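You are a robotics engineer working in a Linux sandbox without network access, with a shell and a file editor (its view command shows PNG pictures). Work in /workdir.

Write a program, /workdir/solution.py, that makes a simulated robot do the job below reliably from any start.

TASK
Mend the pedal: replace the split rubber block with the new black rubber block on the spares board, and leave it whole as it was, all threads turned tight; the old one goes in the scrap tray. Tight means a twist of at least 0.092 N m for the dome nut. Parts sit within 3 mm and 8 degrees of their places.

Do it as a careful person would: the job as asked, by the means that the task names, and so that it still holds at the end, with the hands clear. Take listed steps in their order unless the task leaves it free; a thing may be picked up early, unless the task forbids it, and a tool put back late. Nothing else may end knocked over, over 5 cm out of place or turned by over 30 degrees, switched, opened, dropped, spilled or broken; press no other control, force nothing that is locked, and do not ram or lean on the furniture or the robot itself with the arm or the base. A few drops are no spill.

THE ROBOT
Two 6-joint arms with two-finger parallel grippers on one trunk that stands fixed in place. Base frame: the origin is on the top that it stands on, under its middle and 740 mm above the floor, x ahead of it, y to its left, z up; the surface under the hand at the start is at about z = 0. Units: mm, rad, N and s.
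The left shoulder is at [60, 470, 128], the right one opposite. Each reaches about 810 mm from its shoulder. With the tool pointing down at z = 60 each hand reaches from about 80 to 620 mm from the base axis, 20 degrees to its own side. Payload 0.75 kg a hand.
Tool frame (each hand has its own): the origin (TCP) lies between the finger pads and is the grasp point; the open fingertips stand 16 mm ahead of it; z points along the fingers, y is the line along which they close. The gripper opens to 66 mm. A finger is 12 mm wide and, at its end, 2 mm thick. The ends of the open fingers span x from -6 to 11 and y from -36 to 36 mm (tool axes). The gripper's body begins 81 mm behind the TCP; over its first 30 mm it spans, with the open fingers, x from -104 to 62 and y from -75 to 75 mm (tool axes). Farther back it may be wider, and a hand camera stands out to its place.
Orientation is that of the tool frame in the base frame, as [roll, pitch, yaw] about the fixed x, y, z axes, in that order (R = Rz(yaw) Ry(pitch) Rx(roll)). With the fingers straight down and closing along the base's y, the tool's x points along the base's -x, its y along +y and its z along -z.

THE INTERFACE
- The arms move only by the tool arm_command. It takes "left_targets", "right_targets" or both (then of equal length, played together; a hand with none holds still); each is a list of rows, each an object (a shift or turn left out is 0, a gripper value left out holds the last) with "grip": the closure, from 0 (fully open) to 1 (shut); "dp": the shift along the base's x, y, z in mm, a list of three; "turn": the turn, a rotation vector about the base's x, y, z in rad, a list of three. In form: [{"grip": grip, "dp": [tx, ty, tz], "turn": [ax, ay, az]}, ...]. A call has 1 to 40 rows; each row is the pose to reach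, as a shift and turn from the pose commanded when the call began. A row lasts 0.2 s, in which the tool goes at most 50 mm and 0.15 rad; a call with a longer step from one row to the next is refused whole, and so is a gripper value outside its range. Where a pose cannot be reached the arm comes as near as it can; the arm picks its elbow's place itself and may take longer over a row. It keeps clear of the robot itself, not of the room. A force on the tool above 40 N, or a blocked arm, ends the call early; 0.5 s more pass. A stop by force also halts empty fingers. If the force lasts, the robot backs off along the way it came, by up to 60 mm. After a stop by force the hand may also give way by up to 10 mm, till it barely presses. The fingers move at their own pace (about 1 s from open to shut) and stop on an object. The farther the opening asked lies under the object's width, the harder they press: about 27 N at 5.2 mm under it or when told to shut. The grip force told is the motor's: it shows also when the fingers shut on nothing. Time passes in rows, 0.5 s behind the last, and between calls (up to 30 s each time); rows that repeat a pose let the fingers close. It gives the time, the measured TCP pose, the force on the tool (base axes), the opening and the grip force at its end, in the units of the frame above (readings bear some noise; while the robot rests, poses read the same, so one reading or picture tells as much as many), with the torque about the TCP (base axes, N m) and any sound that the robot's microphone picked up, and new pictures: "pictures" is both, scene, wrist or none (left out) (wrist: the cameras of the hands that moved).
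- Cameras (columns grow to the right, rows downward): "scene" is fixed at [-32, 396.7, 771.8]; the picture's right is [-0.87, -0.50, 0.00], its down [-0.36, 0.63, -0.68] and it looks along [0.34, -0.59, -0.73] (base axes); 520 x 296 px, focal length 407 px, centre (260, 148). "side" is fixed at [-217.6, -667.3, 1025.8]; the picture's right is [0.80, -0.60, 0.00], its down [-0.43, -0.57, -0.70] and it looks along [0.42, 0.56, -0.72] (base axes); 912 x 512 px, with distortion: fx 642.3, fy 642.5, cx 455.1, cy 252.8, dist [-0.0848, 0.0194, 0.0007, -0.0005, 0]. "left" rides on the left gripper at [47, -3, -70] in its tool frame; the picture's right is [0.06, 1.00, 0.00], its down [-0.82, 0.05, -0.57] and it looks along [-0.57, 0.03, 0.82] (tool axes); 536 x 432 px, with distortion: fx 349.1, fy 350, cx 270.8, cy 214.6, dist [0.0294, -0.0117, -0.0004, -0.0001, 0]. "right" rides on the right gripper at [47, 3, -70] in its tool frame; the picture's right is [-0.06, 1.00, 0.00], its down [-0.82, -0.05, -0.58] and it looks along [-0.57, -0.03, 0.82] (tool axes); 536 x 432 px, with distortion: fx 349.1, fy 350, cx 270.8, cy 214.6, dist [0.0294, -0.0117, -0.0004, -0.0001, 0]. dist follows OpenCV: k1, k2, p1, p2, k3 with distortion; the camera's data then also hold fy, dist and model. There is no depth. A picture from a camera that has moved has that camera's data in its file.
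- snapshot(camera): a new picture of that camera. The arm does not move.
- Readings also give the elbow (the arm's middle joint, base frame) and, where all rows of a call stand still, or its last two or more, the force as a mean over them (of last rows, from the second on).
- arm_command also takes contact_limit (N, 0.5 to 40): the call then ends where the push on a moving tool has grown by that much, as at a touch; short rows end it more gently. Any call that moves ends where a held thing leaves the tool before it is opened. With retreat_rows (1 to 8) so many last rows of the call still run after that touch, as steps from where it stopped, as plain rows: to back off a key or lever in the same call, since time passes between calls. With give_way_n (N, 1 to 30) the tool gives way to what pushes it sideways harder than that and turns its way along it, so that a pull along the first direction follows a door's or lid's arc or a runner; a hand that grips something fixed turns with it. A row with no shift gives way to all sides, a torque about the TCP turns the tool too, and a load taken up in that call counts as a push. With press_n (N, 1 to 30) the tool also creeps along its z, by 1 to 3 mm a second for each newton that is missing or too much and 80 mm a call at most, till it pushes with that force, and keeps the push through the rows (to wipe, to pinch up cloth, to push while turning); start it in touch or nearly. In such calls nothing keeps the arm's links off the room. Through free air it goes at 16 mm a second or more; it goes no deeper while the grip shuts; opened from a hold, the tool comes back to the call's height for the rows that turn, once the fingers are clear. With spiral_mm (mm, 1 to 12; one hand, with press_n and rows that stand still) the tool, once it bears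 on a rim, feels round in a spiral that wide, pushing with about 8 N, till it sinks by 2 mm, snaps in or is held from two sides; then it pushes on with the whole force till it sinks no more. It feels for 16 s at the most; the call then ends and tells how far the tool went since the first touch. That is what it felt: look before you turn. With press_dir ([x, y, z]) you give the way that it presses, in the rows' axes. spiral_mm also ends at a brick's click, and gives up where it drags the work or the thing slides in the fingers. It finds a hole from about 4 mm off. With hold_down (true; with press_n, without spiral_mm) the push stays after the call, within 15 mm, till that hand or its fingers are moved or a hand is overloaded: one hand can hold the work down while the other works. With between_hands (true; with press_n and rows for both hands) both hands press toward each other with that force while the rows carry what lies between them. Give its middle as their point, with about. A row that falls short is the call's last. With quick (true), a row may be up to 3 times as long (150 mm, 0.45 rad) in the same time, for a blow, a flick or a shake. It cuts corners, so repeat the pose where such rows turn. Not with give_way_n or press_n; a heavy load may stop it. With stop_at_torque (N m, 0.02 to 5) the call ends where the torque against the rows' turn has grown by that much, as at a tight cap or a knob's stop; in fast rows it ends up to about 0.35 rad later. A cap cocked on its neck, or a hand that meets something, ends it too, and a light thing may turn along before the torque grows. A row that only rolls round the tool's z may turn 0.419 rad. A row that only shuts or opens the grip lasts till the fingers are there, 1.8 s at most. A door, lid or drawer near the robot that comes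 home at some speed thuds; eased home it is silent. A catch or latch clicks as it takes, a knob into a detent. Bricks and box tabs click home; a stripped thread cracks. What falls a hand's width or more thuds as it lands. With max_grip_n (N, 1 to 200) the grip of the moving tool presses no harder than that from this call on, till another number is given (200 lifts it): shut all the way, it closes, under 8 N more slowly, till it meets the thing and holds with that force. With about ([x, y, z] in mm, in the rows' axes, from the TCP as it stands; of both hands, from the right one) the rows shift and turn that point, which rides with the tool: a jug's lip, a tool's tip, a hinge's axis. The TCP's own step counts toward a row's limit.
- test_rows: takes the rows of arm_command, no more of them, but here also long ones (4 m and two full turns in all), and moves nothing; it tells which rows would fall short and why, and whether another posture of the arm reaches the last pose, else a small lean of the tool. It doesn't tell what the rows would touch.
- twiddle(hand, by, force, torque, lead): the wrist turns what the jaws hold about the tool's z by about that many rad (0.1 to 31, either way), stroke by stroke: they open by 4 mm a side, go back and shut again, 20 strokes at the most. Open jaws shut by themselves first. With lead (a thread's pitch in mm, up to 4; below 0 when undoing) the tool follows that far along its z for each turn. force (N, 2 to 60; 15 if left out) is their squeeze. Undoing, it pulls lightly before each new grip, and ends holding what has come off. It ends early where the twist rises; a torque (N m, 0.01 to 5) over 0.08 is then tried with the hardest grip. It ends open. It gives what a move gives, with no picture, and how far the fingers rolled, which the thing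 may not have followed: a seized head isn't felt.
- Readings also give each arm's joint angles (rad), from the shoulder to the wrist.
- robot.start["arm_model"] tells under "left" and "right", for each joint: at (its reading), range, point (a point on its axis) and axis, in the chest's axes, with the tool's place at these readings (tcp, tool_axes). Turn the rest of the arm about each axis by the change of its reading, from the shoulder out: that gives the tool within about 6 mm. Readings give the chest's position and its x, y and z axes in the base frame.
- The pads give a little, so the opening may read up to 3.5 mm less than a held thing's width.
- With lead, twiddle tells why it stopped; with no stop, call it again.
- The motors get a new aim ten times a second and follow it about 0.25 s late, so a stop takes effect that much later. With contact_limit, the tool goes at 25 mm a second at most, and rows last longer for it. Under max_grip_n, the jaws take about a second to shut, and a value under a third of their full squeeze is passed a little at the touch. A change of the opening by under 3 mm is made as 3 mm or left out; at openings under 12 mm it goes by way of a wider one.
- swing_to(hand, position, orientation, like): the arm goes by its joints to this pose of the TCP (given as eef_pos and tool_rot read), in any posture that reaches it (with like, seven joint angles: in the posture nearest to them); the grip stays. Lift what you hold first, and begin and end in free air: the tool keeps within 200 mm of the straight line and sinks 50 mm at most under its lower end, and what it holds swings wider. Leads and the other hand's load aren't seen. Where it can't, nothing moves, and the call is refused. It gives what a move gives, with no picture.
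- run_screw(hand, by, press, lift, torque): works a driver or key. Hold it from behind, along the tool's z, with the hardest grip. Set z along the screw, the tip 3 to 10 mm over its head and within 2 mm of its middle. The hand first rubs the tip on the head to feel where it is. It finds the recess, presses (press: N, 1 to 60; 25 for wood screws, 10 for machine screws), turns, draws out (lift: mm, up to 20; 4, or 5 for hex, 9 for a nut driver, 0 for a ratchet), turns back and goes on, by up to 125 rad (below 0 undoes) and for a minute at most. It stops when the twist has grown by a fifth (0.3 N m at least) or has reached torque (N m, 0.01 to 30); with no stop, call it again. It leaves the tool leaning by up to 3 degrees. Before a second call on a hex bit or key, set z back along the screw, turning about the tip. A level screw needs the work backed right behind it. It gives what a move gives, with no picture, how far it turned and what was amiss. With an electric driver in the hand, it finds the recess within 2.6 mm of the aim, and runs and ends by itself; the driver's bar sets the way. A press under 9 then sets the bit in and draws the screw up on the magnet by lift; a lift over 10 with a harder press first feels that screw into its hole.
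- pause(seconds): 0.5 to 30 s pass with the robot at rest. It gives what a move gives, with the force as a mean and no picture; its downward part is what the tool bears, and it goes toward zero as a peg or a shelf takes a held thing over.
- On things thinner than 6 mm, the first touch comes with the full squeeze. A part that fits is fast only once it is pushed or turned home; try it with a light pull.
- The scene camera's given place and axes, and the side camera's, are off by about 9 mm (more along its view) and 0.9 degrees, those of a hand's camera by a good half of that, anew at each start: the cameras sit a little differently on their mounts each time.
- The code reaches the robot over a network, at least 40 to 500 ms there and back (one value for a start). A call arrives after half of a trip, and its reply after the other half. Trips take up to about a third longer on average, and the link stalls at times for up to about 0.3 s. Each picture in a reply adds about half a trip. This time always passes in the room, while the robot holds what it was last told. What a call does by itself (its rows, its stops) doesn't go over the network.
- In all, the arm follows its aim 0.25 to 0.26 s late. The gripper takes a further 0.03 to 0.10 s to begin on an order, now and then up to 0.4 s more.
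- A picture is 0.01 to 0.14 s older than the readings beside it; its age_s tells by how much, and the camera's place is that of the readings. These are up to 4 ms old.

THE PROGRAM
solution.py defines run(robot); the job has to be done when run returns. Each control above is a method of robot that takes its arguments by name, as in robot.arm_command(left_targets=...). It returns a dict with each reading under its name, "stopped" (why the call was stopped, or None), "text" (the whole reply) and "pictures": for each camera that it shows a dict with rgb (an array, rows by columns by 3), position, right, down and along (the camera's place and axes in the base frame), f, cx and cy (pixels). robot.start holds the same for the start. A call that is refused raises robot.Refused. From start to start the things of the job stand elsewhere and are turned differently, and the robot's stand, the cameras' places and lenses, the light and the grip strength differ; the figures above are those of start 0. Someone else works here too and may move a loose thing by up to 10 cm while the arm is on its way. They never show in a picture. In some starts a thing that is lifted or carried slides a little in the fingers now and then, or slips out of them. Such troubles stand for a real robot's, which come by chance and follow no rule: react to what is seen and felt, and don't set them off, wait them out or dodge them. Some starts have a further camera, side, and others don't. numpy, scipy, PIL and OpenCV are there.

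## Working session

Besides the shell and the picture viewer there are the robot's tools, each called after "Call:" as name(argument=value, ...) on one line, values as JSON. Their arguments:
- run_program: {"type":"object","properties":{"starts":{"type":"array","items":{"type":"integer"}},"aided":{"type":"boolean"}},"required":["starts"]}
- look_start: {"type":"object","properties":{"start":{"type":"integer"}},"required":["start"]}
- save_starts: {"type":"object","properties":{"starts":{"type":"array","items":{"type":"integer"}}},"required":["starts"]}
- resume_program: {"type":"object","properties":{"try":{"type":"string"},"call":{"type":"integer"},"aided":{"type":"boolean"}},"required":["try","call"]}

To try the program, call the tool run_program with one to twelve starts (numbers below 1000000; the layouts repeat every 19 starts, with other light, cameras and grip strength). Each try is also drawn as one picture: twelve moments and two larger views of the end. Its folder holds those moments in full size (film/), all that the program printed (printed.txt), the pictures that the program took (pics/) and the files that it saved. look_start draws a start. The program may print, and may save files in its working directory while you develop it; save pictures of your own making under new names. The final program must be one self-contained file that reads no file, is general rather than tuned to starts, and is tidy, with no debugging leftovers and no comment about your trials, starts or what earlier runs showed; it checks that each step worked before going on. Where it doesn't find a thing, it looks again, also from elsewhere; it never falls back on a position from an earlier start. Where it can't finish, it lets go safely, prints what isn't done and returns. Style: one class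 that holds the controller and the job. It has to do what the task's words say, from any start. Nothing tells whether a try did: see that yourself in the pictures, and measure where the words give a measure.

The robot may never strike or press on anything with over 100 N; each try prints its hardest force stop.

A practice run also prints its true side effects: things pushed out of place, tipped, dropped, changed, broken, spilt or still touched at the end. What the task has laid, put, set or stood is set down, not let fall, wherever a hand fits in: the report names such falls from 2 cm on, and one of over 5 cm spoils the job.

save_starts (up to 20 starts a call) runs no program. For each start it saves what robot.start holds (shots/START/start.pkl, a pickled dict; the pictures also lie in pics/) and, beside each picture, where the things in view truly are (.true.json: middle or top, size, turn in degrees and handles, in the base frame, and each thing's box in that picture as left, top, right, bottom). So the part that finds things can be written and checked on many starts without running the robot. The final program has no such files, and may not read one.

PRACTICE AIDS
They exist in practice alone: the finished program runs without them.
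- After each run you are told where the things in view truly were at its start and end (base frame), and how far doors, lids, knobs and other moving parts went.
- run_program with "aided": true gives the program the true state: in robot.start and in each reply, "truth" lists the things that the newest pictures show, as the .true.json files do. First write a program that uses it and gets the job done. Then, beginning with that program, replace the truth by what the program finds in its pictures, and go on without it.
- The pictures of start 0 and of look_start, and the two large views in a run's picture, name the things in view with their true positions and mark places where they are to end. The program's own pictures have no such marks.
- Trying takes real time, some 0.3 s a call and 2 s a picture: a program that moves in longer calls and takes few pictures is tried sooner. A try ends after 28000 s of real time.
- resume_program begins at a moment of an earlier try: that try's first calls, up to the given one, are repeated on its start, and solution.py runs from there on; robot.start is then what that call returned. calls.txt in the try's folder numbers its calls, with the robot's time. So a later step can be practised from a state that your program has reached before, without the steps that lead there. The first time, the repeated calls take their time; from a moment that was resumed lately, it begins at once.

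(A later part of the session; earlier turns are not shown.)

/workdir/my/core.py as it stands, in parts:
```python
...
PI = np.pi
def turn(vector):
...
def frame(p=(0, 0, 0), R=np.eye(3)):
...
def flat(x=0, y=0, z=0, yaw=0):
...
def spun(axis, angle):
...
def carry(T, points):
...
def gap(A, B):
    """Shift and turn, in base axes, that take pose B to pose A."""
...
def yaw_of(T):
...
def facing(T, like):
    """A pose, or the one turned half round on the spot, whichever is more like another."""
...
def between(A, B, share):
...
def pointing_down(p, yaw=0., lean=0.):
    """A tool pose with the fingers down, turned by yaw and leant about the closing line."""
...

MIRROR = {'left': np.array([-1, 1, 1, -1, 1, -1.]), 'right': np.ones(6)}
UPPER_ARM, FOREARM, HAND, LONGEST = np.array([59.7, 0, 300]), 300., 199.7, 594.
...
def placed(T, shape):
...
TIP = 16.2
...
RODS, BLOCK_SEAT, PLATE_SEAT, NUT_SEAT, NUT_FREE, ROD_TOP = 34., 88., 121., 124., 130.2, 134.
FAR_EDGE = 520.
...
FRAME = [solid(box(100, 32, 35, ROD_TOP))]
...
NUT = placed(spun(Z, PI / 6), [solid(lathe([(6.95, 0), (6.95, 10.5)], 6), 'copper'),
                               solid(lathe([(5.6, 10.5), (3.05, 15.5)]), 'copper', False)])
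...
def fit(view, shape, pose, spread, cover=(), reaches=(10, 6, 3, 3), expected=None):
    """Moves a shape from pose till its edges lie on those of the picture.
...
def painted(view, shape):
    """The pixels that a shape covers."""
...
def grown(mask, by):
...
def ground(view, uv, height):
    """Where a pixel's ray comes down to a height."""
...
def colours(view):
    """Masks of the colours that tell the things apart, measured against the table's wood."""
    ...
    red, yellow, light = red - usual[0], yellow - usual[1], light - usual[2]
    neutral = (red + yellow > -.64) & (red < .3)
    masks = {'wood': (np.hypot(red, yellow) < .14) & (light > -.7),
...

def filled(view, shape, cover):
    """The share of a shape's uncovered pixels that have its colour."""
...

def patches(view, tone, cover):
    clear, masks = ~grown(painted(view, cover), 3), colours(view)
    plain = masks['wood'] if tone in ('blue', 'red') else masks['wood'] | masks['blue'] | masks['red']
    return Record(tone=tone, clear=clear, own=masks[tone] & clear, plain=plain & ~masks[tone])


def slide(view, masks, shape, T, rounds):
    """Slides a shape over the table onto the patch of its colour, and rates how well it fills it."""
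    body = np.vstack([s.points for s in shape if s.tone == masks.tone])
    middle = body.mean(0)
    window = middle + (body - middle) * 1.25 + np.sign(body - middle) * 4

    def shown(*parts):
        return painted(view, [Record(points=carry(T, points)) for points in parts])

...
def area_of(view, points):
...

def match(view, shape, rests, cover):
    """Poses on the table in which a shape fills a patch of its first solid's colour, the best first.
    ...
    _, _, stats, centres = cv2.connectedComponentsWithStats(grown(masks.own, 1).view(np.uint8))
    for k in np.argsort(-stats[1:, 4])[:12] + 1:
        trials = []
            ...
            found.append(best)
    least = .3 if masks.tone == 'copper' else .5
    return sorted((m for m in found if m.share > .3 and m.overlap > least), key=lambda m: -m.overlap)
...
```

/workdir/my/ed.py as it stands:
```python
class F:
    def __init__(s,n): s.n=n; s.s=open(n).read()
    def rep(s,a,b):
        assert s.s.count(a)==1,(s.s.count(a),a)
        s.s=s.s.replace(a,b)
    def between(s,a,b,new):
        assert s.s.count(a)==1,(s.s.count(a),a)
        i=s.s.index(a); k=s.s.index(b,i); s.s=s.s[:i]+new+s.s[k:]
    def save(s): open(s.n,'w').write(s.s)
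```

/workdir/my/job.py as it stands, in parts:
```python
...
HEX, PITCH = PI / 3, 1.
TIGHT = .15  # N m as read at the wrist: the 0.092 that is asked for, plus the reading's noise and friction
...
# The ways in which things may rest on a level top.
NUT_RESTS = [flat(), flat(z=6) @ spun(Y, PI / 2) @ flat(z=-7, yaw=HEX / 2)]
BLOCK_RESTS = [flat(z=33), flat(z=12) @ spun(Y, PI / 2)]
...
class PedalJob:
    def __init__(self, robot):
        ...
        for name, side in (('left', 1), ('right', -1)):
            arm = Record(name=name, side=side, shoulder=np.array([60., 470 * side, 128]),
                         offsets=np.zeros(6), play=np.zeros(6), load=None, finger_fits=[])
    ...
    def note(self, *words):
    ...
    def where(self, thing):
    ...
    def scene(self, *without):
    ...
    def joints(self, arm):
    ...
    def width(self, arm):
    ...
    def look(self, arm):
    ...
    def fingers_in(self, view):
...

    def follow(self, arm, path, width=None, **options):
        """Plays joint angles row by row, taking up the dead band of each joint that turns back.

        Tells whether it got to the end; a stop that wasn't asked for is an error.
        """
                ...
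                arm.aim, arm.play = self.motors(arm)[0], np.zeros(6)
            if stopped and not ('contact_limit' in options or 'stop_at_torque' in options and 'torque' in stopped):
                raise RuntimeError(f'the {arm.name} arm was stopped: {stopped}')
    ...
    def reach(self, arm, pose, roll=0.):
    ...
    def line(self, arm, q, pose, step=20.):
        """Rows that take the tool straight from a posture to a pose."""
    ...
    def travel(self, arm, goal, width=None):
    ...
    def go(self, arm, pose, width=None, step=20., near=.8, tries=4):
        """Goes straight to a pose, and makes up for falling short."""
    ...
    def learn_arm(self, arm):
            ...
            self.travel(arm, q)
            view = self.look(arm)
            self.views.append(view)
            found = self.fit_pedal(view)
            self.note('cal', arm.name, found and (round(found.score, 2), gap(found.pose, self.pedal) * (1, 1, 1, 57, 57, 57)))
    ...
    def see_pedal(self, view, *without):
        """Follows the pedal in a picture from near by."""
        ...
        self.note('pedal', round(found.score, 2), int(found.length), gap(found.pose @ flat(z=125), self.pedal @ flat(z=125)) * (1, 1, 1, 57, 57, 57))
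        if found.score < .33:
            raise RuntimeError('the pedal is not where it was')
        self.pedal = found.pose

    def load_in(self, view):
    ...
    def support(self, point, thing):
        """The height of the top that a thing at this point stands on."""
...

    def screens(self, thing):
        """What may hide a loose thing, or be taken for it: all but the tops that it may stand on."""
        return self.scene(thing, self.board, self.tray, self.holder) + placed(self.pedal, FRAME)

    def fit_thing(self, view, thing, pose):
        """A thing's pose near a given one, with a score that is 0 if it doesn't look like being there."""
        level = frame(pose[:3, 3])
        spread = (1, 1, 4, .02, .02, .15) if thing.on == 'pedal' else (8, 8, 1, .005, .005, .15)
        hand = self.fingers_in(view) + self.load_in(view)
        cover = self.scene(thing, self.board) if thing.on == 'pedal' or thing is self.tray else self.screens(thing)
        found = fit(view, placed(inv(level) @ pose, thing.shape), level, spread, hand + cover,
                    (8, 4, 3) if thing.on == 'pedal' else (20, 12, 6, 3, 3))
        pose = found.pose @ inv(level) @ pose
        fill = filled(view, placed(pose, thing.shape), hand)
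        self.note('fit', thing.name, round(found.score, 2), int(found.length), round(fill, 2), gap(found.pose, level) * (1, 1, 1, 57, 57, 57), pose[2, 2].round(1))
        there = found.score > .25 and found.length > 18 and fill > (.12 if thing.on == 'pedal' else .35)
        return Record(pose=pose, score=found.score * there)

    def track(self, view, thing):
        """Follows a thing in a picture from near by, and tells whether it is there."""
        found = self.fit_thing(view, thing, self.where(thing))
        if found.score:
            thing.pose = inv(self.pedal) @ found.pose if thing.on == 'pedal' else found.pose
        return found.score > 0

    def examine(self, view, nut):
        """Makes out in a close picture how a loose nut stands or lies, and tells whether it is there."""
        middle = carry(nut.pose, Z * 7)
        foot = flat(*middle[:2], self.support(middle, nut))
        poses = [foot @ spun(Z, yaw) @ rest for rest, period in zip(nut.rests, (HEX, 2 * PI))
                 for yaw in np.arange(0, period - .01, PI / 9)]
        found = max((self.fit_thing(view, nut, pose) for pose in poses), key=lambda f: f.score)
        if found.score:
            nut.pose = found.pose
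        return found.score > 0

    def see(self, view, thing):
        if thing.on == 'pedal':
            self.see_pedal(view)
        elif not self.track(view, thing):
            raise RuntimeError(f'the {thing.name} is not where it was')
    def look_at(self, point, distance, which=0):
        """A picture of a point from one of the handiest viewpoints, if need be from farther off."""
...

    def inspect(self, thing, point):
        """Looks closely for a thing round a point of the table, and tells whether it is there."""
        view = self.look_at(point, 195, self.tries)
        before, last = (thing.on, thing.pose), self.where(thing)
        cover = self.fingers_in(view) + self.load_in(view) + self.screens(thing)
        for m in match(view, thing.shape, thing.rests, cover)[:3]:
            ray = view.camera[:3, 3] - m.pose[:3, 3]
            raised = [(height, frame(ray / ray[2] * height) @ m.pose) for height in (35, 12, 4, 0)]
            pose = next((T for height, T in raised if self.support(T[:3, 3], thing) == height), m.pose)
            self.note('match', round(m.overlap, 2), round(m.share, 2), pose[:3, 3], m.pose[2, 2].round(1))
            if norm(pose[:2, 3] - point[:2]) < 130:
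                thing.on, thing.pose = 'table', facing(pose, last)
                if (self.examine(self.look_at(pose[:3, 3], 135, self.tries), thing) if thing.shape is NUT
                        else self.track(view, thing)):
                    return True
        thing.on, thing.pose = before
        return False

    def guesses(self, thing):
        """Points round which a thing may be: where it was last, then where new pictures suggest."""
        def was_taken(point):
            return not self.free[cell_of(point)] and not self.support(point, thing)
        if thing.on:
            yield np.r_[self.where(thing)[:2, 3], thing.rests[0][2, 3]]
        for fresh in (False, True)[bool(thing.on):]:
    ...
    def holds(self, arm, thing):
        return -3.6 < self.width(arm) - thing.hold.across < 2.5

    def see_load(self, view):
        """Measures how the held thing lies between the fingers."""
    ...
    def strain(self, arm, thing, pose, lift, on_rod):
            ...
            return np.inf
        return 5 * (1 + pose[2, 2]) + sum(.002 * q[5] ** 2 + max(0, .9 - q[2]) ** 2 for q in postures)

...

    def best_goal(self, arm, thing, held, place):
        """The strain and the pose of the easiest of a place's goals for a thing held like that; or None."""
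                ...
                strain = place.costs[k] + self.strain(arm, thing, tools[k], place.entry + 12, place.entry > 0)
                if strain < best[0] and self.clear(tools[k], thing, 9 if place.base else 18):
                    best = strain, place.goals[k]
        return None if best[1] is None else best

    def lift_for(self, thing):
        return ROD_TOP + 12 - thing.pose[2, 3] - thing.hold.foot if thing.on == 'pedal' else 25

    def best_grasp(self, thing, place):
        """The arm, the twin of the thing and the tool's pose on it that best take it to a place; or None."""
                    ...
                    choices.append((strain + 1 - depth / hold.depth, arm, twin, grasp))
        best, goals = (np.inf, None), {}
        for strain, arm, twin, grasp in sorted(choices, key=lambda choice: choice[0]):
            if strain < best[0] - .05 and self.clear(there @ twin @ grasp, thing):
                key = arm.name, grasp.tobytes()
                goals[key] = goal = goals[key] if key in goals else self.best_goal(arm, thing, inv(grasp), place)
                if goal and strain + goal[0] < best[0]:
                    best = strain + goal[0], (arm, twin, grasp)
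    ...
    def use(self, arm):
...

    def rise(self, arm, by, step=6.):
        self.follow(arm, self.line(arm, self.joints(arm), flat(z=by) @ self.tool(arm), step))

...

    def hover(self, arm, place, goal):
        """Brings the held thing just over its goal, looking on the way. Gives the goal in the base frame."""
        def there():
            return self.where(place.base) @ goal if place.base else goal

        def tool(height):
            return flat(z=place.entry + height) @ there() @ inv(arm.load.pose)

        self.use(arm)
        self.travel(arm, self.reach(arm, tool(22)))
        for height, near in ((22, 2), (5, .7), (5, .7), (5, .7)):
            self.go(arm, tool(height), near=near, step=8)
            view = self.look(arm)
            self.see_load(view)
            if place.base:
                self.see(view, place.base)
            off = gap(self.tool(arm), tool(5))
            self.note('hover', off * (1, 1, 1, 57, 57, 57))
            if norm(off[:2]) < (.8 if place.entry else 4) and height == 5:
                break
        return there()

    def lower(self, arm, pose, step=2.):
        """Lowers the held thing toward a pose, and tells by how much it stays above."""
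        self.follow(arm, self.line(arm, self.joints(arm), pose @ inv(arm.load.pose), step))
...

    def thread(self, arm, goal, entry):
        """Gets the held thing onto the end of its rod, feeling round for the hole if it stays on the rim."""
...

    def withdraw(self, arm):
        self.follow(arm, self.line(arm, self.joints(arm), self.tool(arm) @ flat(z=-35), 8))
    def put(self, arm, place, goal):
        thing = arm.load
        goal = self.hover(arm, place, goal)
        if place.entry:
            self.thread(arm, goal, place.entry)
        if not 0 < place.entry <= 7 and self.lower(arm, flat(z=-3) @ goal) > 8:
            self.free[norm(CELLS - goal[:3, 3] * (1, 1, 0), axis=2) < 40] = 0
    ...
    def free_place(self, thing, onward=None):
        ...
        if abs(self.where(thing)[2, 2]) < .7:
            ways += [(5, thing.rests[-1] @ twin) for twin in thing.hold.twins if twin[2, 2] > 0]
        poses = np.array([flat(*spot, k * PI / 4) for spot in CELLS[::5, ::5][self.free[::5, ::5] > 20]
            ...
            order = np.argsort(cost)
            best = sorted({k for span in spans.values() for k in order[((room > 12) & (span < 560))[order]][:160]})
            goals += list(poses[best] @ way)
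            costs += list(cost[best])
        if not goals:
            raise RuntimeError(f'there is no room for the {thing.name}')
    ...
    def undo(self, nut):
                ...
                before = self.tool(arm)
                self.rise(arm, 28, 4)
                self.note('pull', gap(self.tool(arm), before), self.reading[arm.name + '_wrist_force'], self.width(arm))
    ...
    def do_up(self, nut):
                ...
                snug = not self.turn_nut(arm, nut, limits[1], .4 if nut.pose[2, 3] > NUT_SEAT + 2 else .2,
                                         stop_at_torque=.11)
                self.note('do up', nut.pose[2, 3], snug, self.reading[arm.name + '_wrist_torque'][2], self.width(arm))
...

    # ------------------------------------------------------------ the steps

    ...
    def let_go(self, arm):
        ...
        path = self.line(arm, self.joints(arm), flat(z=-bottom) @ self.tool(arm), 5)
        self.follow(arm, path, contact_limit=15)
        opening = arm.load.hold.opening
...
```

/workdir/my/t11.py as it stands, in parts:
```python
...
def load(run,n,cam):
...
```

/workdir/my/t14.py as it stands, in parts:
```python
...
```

```bash
cd /workdir/my; cp job.py old/job_028.py; cp core.py old/core_028.py; cat > e7.py <<'E'
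from ed import F
c=F('core.py')
c.between("    neutral = (red + yellow > -.64)","def filled",'''    blue, scarlet = (red + yellow < -.56) & (yellow < -.28), (red - 1.2 * yellow > .42) & (yellow < -.06)
    return {'wood': (np.hypot(red, yellow) < .14) & (light > -.7),
            'blue': blue & (light > -1),
            'red': scarlet & (light > -1),
            'any blue': blue,
            'any red': scarlet | (red > .45) & (yellow < .05),
            'dark': light < np.where(yellow < -.2, -.55, -.75),
            'grey': (red + yellow < -.22) | (yellow < -.15) & (red < .2),
            'copper': ~grown(~grown((red > .1) & (yellow > -.1) & (light > -1.5) & ~scarlet, 2), 2),
            'white': (np.hypot(red + .18, yellow + .24) < .11) & (light > -.1)}


''')
c.between("def patches(view, tone, cover):","def slide",'''def patches(view, tone, cover):
    """The uncovered pixels, those with a tone, and those of the plain tops that things may stand on."""
    masks = colours(view)
    clear = ~grown(painted(view, [s for s in cover if s.tone not in ('blue', 'red')]), 3)
    own, plain = masks[tone], masks['wood']
    for base in (s for s in cover if s.tone in ('blue', 'red')):
        top = painted(view, [Record(points=base.points[base.points[:, 2] > base.points[:, 2].mean()])])
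        clear &= ~grown(painted(view, [base]), 3) | ~grown(~top, 3)
        bare = top & masks['any ' + base.tone]
        own, plain = own & ~bare, plain | bare
    return Record(tone=tone, clear=clear, own=own & clear, plain=plain)


''')
c.between("    for k in np.argsort(-stats[1:, 4])[:12] + 1:","    least = .3",'''    for k, rest in itertools.product(np.argsort(-stats[1:, 4])[:12] + 1, rests):
        points = carry(rest, shape[0].points)
        spot = ground(view, centres[k], points[:, 2].mean()) * (1, 1, 0)
        if on_table(spot) and .15 < stats[k, 4] / area_of(view, points + spot) < 3:
            best = max((slide(view, masks, shape, flat(*spot, yaw) @ rest, 2) for yaw in np.arange(0, PI, PI / 8)),
                       key=lambda m: m.overlap)
            for step in (PI / 16, PI / 32):
                T = best.pose
                best = max((slide(view, masks, shape, frame(T[:3, 3], turn(Z * a) @ T[:3, :3]), 2)
                            for a in (-step, 0, step)), key=lambda m: m.overlap)
            found.append(best)
''')
c.rep('''def match(view, shape, rests, cover):''','''def on_table(spot):
    """Whether a spot is on the part of the table where the work lies, away from the arms' feet."""
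    x, y = spot[0], abs(spot[1])
    return -100 < x < FAR_EDGE and y < 480 and np.hypot(x - SHOULDER[0], y - SHOULDER[1]) > 150


def match(view, shape, rests, cover):''')
c.rep("MIRROR = {","SHOULDER = np.array([60., 470, 128])\nMIRROR = {")
c.save()

j=F('job.py')
j.rep("shoulder=np.array([60., 470 * side, 128]),","shoulder=SHOULDER * (1, side, 1),")
j.rep("flat(z=-7, yaw=HEX / 2)]","flat(z=-7, yaw=PI / 2)]")
# stops
j.rep("def follow(self, arm, path, width=None, **options):","def follow(self, arm, path, width=None, until=None, **options):")
j.rep("Tells whether it got to the end; a stop that wasn't asked for is an error.","Tells whether it got to the end. A stop is an error unless its reason holds the words `until`.")
j.rep("if stopped and not ('contact_limit' in options or 'stop_at_torque' in options and 'torque' in stopped):","if stopped and (until is None or until not in stopped):")
j.rep("self.follow(arm, path, contact_limit=15)","self.follow(arm, path, until='', contact_limit=15)")
j.rep("stop_at_torque=.11)","until='torque', stop_at_torque=.11)")
j.rep('''    def rise(self, arm, by, step=6.):
        self.follow(arm, self.line(arm, self.joints(arm), flat(z=by) @ self.tool(arm), step))''','''    def rise(self, arm, by, step=6., until=None):
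        self.follow(arm, self.line(arm, self.joints(arm), flat(z=by) @ self.tool(arm), step), until=until)''')
j.rep("self.rise(arm, 28, 4)","self.rise(arm, 28, 4, until='left the tool')")
# pedal out of view
j.rep("""        if found.score < .33:
            raise RuntimeError('the pedal is not where it was')
        self.pedal = found.pose""","""        if found.length > 30:
            if found.score < .33:
                raise RuntimeError('the pedal is not where it was')
            self.pedal = found.pose""")
# finding
j.between("    def screens(self, thing):","    def see(self",'''    def screens(self, thing):
        """What may hide a loose thing, or be taken for it."""
        return self.scene(thing, self.board) + placed(self.pedal, FRAME)

    def fit_thing(self, view, thing, pose):
        """A thing's pose near a given one, with a score that is 0 if it doesn't look like being there."""
        level, hand = frame(pose[:3, 3]), self.fingers_in(view) + self.load_in(view)
        if thing.on == 'pedal':
            spread, reaches, cover = (1, 1, 4, .02, .02, .15), (8, 4, 3), self.scene(thing)
        else:
            spread, reaches = (8, 8, 1, .005, .005, .15), (20, 12, 6, 3, 3)
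            cover = [s for s in self.screens(thing) if s.tone != 'red']
        found = fit(view, placed(inv(level) @ pose, thing.shape), level, spread, hand + cover, reaches)
        pose = found.pose @ inv(level) @ pose
        fill = filled(view, placed(pose, thing.shape), hand)
        self.note('fit', thing.name, round(found.score, 2), int(found.length), round(fill, 2), gap(found.pose, level) * (1, 1, 1, 57, 57, 57), pose[2, 2].round(1))
        return Record(pose=pose, score=found.score * (found.length > 18 and fill > (.1 if thing.on == 'pedal' else .35)))

    def track(self, view, thing, poses=None, least=.25):
        """Follows a thing in a picture from near by, or from the best of some poses; tells whether it is there."""
        fits = [self.fit_thing(view, thing, pose) for pose in ([self.where(thing)] if poses is None else poses)]
        found = max(fits, key=lambda f: f.score, default=Record(score=0))
        if found.score < least:
            return False
        if thing.on != 'pedal':
            thing.pose = found.pose
        elif thing.shape is NUT:
            thing.pose = flat(*thing.pose[:3, 3], yaw_of(inv(self.pedal) @ found.pose))
        else:
            thing.pose = inv(self.pedal) @ found.pose
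        return True

    def examine(self, view, nut):
        """Makes out in a close picture how a loose nut stands or lies, and tells whether it is there."""
        middle = carry(nut.pose, Z * 7)
        foot = flat(*middle[:2], self.support(middle, nut))
        return self.track(view, nut, [foot @ spun(Z, yaw) @ rest for rest, period in zip(nut.rests, (HEX, 2 * PI))
                                      for yaw in np.arange(0, period - .01, PI / 9)], .3)

''')
j.between("    def inspect(self, thing, point):","    def guesses",'''    def inspect(self, thing, point):
        """Looks closely for a thing round a point of the table, and tells whether it is there."""
        view = self.look_at(point, 195, self.tries)
        before, last = (thing.on, thing.pose), self.where(thing)
        poses = [last] if thing.on == 'table' else []
        for m in match(view, thing.shape, thing.rests, self.fingers_in(view) + self.load_in(view) + self.screens(thing)):
            ray = view.camera[:3, 3] - m.pose[:3, 3]
            raised = [(height, frame(ray / ray[2] * height) @ m.pose) for height in (35, 12, 4, 0)]
            poses.append(facing(next((T for height, T in raised if self.support(T[:3, 3], thing) == height), m.pose), last))
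            self.note('match', round(m.overlap, 2), round(m.share, 2), poses[-1][:3, 3], m.pose[2, 2].round(1))
        thing.on, poses = 'table', [pose for pose in poses if norm(pose[:2, 3] - point[:2]) < 130]
        if thing.shape is NUT:
            found = self.track(view, thing, poses, .15) and self.examine(
                self.look_at(thing.pose[:3, 3], 135, self.tries), thing)
        else:
            found = self.track(view, thing, poses, .44 - .02 * self.tries)
        if not found:
            thing.on, thing.pose = before
        return found

''')
j.rep("""            yield np.r_[self.where(thing)[:2, 3], thing.rests[0][2, 3]]""","""            spot = self.where(thing)[:3, 3]
            yield np.r_[spot[:2], self.support(spot, thing) + thing.rests[0][2, 3]]""")
# grasps
j.rep("""        return 5 * (1 + pose[2, 2]) + sum(""","""        blind = on_rod * 10 * max(0, .72 + (pose @ arm.mount)[2, 2])
        return blind + 5 * (1 + pose[2, 2]) + sum(""")
j.rep("""                if strain < best[0] and self.clear(tools[k], thing, 9 if place.base else 18):
""","""                if (strain < best[0] and self.clear(tools[k], thing, 9 if place.base else 18)
                        and (place.goals[k][2, 2] > .5 or self.can_stand_up(thing, place.goals[k]))):
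""")
j.between("    def best_grasp(self, thing, place):","        best, goals = (np.inf, None), {}",'''    def grasps(self, thing, there):
        """Ways to grasp a thing at a pose, the easiest first: strain, arm, twin, and the tool's pose on that."""
        hold, ways, choices = thing.hold, [], []
        if abs(there[2, 2]) > .7:
            ways = [(0, twin, side @ pointing_down(Z * hold.pinch, 0, lean)) for twin in hold.twins
                    for side in hold.sides for lean in (0, .2, -.2, .4, -.4, .6, -.6, .75, -.75)]
        else:
            skews = np.arange(12) * PI / 6 if thing.shape is NUT else (0, PI)
            for twin, skew, lean in itertools.product(hold.twins[:1 if thing.shape is NUT else 2], skews,
                                                      (0, .3, -.3, .52, -.52, .62, -.62, .7, -.7)):
                T = there @ twin
                tool = pointing_down(carry(T, Z * hold.pinch), np.arctan2(T[1, 2], T[0, 2]) + skew, lean)
                ways.append((2 * abs(np.sin(skew)), twin, inv(T) @ tool @ flat(x=-3.5)))
        for (cost, twin, grasp), arm, depth in itertools.product(ways, self.arms, (hold.depth, hold.depth / 3)):
            grasp = grasp @ flat(z=depth - TIP)
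            tool = there @ twin @ grasp
            if tool[2, 2] < -.7:
                strain = self.strain(arm, thing, tool, self.lift_for(thing), thing.on == 'pedal')
                choices.append((cost + strain + 1 - depth / hold.depth, arm, twin, grasp))
        return sorted((choice for choice in choices if choice[0] < np.inf), key=lambda choice: choice[0])

    def can_stand_up(self, thing, there):
        """Whether a thing that lies at a pose could be grasped so that the hand can stand it on its foot."""
        return any(grasp[2, 2] < -.57 and self.clear(there @ twin @ grasp, thing, 12)
                   for _, _, twin, grasp in self.grasps(thing, there))

    def best_grasp(self, thing, place):
        """The arm, the twin of the thing and the tool's pose on it that best take it to a place; or None."""
        there = self.where(thing)
''')
j.rep("for strain, arm, twin, grasp in sorted(choices, key=lambda choice: choice[0]):","for strain, arm, twin, grasp in self.grasps(thing, there):")
j.rep("key = arm.name, grasp.tobytes()","key = arm.name, (grasp.round(3) + 0.).tobytes()")
j.rep("ways += [(5, thing.rests[-1] @ twin) for twin in thing.hold.twins if twin[2, 2] > 0]","ways.append((5, thing.rests[-1]))")
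j.rep("return -3.6 < self.width(arm) - thing.hold.across < 2.5","return -3.6 < self.width(arm) - thing.hold.across < (6 if thing.on == 'table' or arm.load else 2.5)")
# threading
j.between("    def hover(self, arm, place, goal):","    def lower(self",'''    def hover(self, arm, place, goal):
        """Brings the held thing just over its goal, looking on the way. Gives the goal in the base frame."""
        def there():
            return self.where(place.base) @ goal if place.base else goal

        def tool(height):
            return flat(z=place.entry + height) @ there() @ inv(arm.load.pose)

        self.use(arm)
        if norm(gap(self.tool(arm), tool(22))[:3]) > 15:
            self.travel(arm, self.reach(arm, tool(22)))
        for height, near in ((22, 2), (5, .7), (5, .7), (5, .7)):
            self.go(arm, tool(height), near=near, step=8)
            view = self.look(arm)
            self.see_load(view)
            if place.base:
                self.see(view, place.base)
            off = gap(self.tool(arm), tool(5))
            self.note('hover', off * (1, 1, 1, 57, 57, 57))
            if norm(off[:2]) < (.8 if place.entry else 4) and height == 5:
                break
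        return there()

''')
j.between("    def thread(self, arm, goal, entry):","    def withdraw",'''    def thread(self, arm, place, goal):
        """Gets the held thing onto the end of its rod, feeling round for the hole if it stays on the rim."""
        for _ in range(4):
            there = self.hover(arm, place, goal)
            target = flat(z=place.entry - 7) @ there
            if self.lower(arm, target) > 4.8:
                self.follow(arm, [self.joints(arm)] * 2, until='', press_n=4, spiral_mm=3, press_dir=[0, 0, -1])
                self.note('felt', gap(self.where(arm.load), target) * (1, 1, 1, 57, 57, 57))
            off = gap(self.where(arm.load), target)
            if off[2] < 5.3 and norm(off[:2]) < 4.5:
                return there
            self.rise(arm, 28 - off[2])
        raise RuntimeError(f'the {arm.load.name} does not go onto its rod')

''')
j.rep("""        goal = self.hover(arm, place, goal)
        if place.entry:
            self.thread(arm, goal, place.entry)
        if not 0 < place.entry <= 7 and self.lower(arm, flat(z=-3) @ goal) > 8:""","""        goal = (self.thread if place.entry else self.hover)(arm, place, goal)
        if gap(self.where(thing), goal)[2] > 12:
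            self.lower(arm, flat(z=4) @ goal, 5)
        if not 0 < place.entry <= 7 and self.lower(arm, flat(z=-3) @ goal) > 8:""")
# do_up
j.between("""        view = self.look(arm)
        self.see_pedal(view, nut)
        down""","    # ------------------------------------------------------------ the steps","""        return twists[-1] if nut.pose[2, 3] < NUT_SEAT + 1.2 and min(twists[-2:]) >= TIGHT else None

""")
j.save()
E
python e7.py; python plan.py 10 11 2 17; python t21.py; python t14.py 028_start44:$(grep -B3 "fit first dome nut 0.33" ../runs/028_start44/log.txt | grep snap | sed 's/#//; s/ .*//')
```

```text
10 6s undo:l 5.7 0.00 (320,80) undo:l 5.7 0.00 (280,20) end:r0.2 (340,-20) spl:r-0.0 new:l-0.9s (100,220) new:l-0.0 end:l-0.0 sec:l-0.0 fir:l-0.0
11 4s undo:l 3.8 0.00 (100,240) undo:l 5.7 0.00 (260,40) end:l-0.0 (300,40) spl:r-0.0 new:l-0.0s (120,320) new:l-0.0 end:l-0.0 sec:l-0.0 fir:l-0.0
2 3s undo:r 5.7 0.00 (200,0) undo:r 5.7 0.00 (200,-80) end:r-0.0 (120,-120) spl:r-0.0 new:l0.6 end:r-0.0 sec:r-0.0 fir:r-0.0
17 2s undo:r 5.7 0.00 (200,20) undo:l 5.7 0.00 (140,80) end:l-0.0 (120,200) spl:r0.2 new:l0.4 end:l-0.0 sec:l-0.0 fir:r-0.0
Still running in the background as job /tmp/bash_jobs.1000/aa191cf3770d (pid 5961).
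```

```bash
kill -- -$(cat /tmp/bash_jobs.1000/aa191cf3770d/pid); cat /tmp/bash_jobs.1000/aa191cf3770d/stdout | tail -4; cd /workdir/my; cat > e8.py <<'E'
from ed import F
j=F('job.py')
j.between("    def best_goal(self, arm, thing, held, place):","    def lift_for",'''    def best_goal(self, arm, thing, held, place, bound=np.inf):
        """The strain and the pose of the easiest of a place's goals for a thing held like that; or None."""
        base = self.where(place.base) if place.base else flat()
        tools = base @ np.array(place.goals) @ inv(held)
        least = place.costs + 5 * (1 + tools[:, 2, 2])
        best = bound, None
        for k in np.argsort(least):
            if least[k] < best[0] - .02 and -tools[k, 2, 2] > np.cos(place.steepest + .1):
                strain = place.costs[k] + self.strain(arm, thing, tools[k], place.entry + 12, place.entry > 0)
                if strain < best[0] and self.clear(tools[k], thing, 9 if place.base else 18):
                    best = strain, place.goals[k]
        return None if best[1] is None else best

''')
j.rep("def grasps(self, thing, there):","def grasps(self, thing, there, askew=PI):")
j.rep('''        """Ways to grasp a thing at a pose, the easiest first: strain, arm, twin, and the tool's pose on that."""''',
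'''        """Ways to grasp a thing at a pose, the easiest first: strain, arm, twin, and the tool's pose on that.

        askew: the largest angle between the fingers and the thing's own downward direction.
        """''')
j.rep("            if tool[2, 2] < -.7:\n                strain = self.strain(arm, thing, tool","            if tool[2, 2] < -.7 and -grasp[2, 2] >= np.cos(askew):\n                strain = self.strain(arm, thing, tool")
j.rep("""        return any(grasp[2, 2] < -.57 and self.clear(there @ twin @ grasp, thing, 12)
                   for _, _, twin, grasp in self.grasps(thing, there))""","""        return any(self.clear(there @ twin @ grasp, thing, 12) for _, _, twin, grasp in self.grasps(thing, there, .96))""")
j.rep("self.best_goal(arm, thing, inv(grasp), place)\n","self.best_goal(arm, thing, inv(grasp), place, best[0] - strain)\n")
j.rep("""            best = sorted({k for span in spans.values() for k in order[((room > 12) & (span < 560))[order]][:160]})
""","""            best = sorted({k for span in spans.values() for k in order[((room > 12) & (span < 560))[order]][:160]})
            if way[2, 2] < .5:
                best = [k for k in best[::3] if self.can_stand_up(thing, poses[k] @ way)]
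""")
j.save()
E
python e8.py; timeout 500 python t21.py
```

```text
10 6s undo:l 5.7 0.00 (320,80) undo:l 5.7 0.00 (280,20) end:r0.2 (340,-20) spl:r-0.0 new:l-0.9s (100,220) new:l-0.0 end:l-0.0 sec:l-0.0 fir:l-0.0
11 4s undo:l 3.8 0.00 (100,240) undo:l 5.7 0.00 (260,40) end:l-0.0 (300,40) spl:r-0.0 new:l-0.0s (120,320) new:l-0.0 end:l-0.0 sec:l-0.0 fir:l-0.0
2 3s undo:r 5.7 0.00 (200,0) undo:r 5.7 0.00 (200,-80) end:r-0.0 (120,-120) spl:r-0.0 new:l0.6 end:r-0.0 sec:r-0.0 fir:r-0.0
17 2s undo:r 5.7 0.00 (200,20) undo:l 5.7 0.00 (140,80) end:l-0.0 (120,200) spl:r0.2 new:l0.4 end:l-0.0 sec:l-0.0 fir:r-0.0
2 200 -40 r-1.2s (195,-5) l0.7s (200,0) r0.2 11s | l0.7s (200,0) r0.2 5s | r-0.7s (200,0) r0.2 6s | l1.2s (195,-5) l0.7s (200,0) r0.2 14s | l-1.2s (195,-5) l0.7s (200,0) r0.2 13s | l-1.2s (195,-5) l0.7s (200,0) r0.2 12s
2 150 -120 r0.7s (200,0) r0.2 6s | r-0.7s (200,0) r0.2 5s | r-1.2s (195,-5) l0.7s (200,0) r0.2 12s | r-0.7s (200,0) r0.2 6s | r1.2s (195,-5) l0.7s (200,0) r0.2 11s | r1.2s (195,-5) l0.7s (200,0) r0.2 11s
2 250 -100 r1.4s (195,-5) l0.7s (200,0) r0.2 10s | r1.4s (195,-5) l0.7s (200,0) r0.2 10s | r-0.8s (200,0) r0.2 4s | r-1.0s (195,-5) l0.7s (200,0) r0.2 13s | r-1.0s (195,-5) l0.7s (200,0) r0.2 10s | r1.4s (195,-5) l0.7s (200,0) r0.2 10s
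2 400 -130 r-0.9s (205,-35) r0.7s (200,0) r0.2 10s | r-1.6s (195,-5) l0.7s (200,0) r0.2 9s | r2.2s (195,-5) l0.7s (200,0) r0.2 10s | r1.5s (195,-5) l0.7s (200,0) r0.2 10s | r0.7s (200,0) r0.2 4s | r-0.1s (205,-35) r0.7s (200,0) r0.2 11s
2 420 60 l-2.2s (195,-5) l0.7s (200,0) r0.2 9s | l1.6s (195,-5) l0.7s (200,0) r0.2 9s | l0.8s (175,-25) l0.7s (200,0) r0.2 9s | l0.0s (205,-35) r0.7s (200,0) r0.2 10s | l-0.8s (205,-35) r0.7s (200,0) r0.2 10s | l-1.6s (195,-5) l0.7s (200,0) r0.2 10s
5 140 100 l0.7s (140,100) l0.2 8s | l0.7s (140,100) l0.2 7s | l-0.7s (140,100) l0.2 7s | l1.2s (145,115) l-0.7s (140,100) l0.2 15s | l-1.2s (133,120) l0.7s (140,100) l0.2 14s | l-1.2s (133,120) l0.7s (140,100) l0.2 14s
5 380 240 l1.2s (145,115) l-0.7s (140,100) l0.2 13s | l1.6s (145,115) l-0.7s (140,100) l0.2 13s | l0.8s (145,115) l-0.7s (140,100) l0.2 14s | l0.7s (140,100) l0.2 6s | l-0.8s (133,120) l0.7s (140,100) l0.2 13s | l-1.6s (133,120) l0.7s (140,100) l0.2 12s
```

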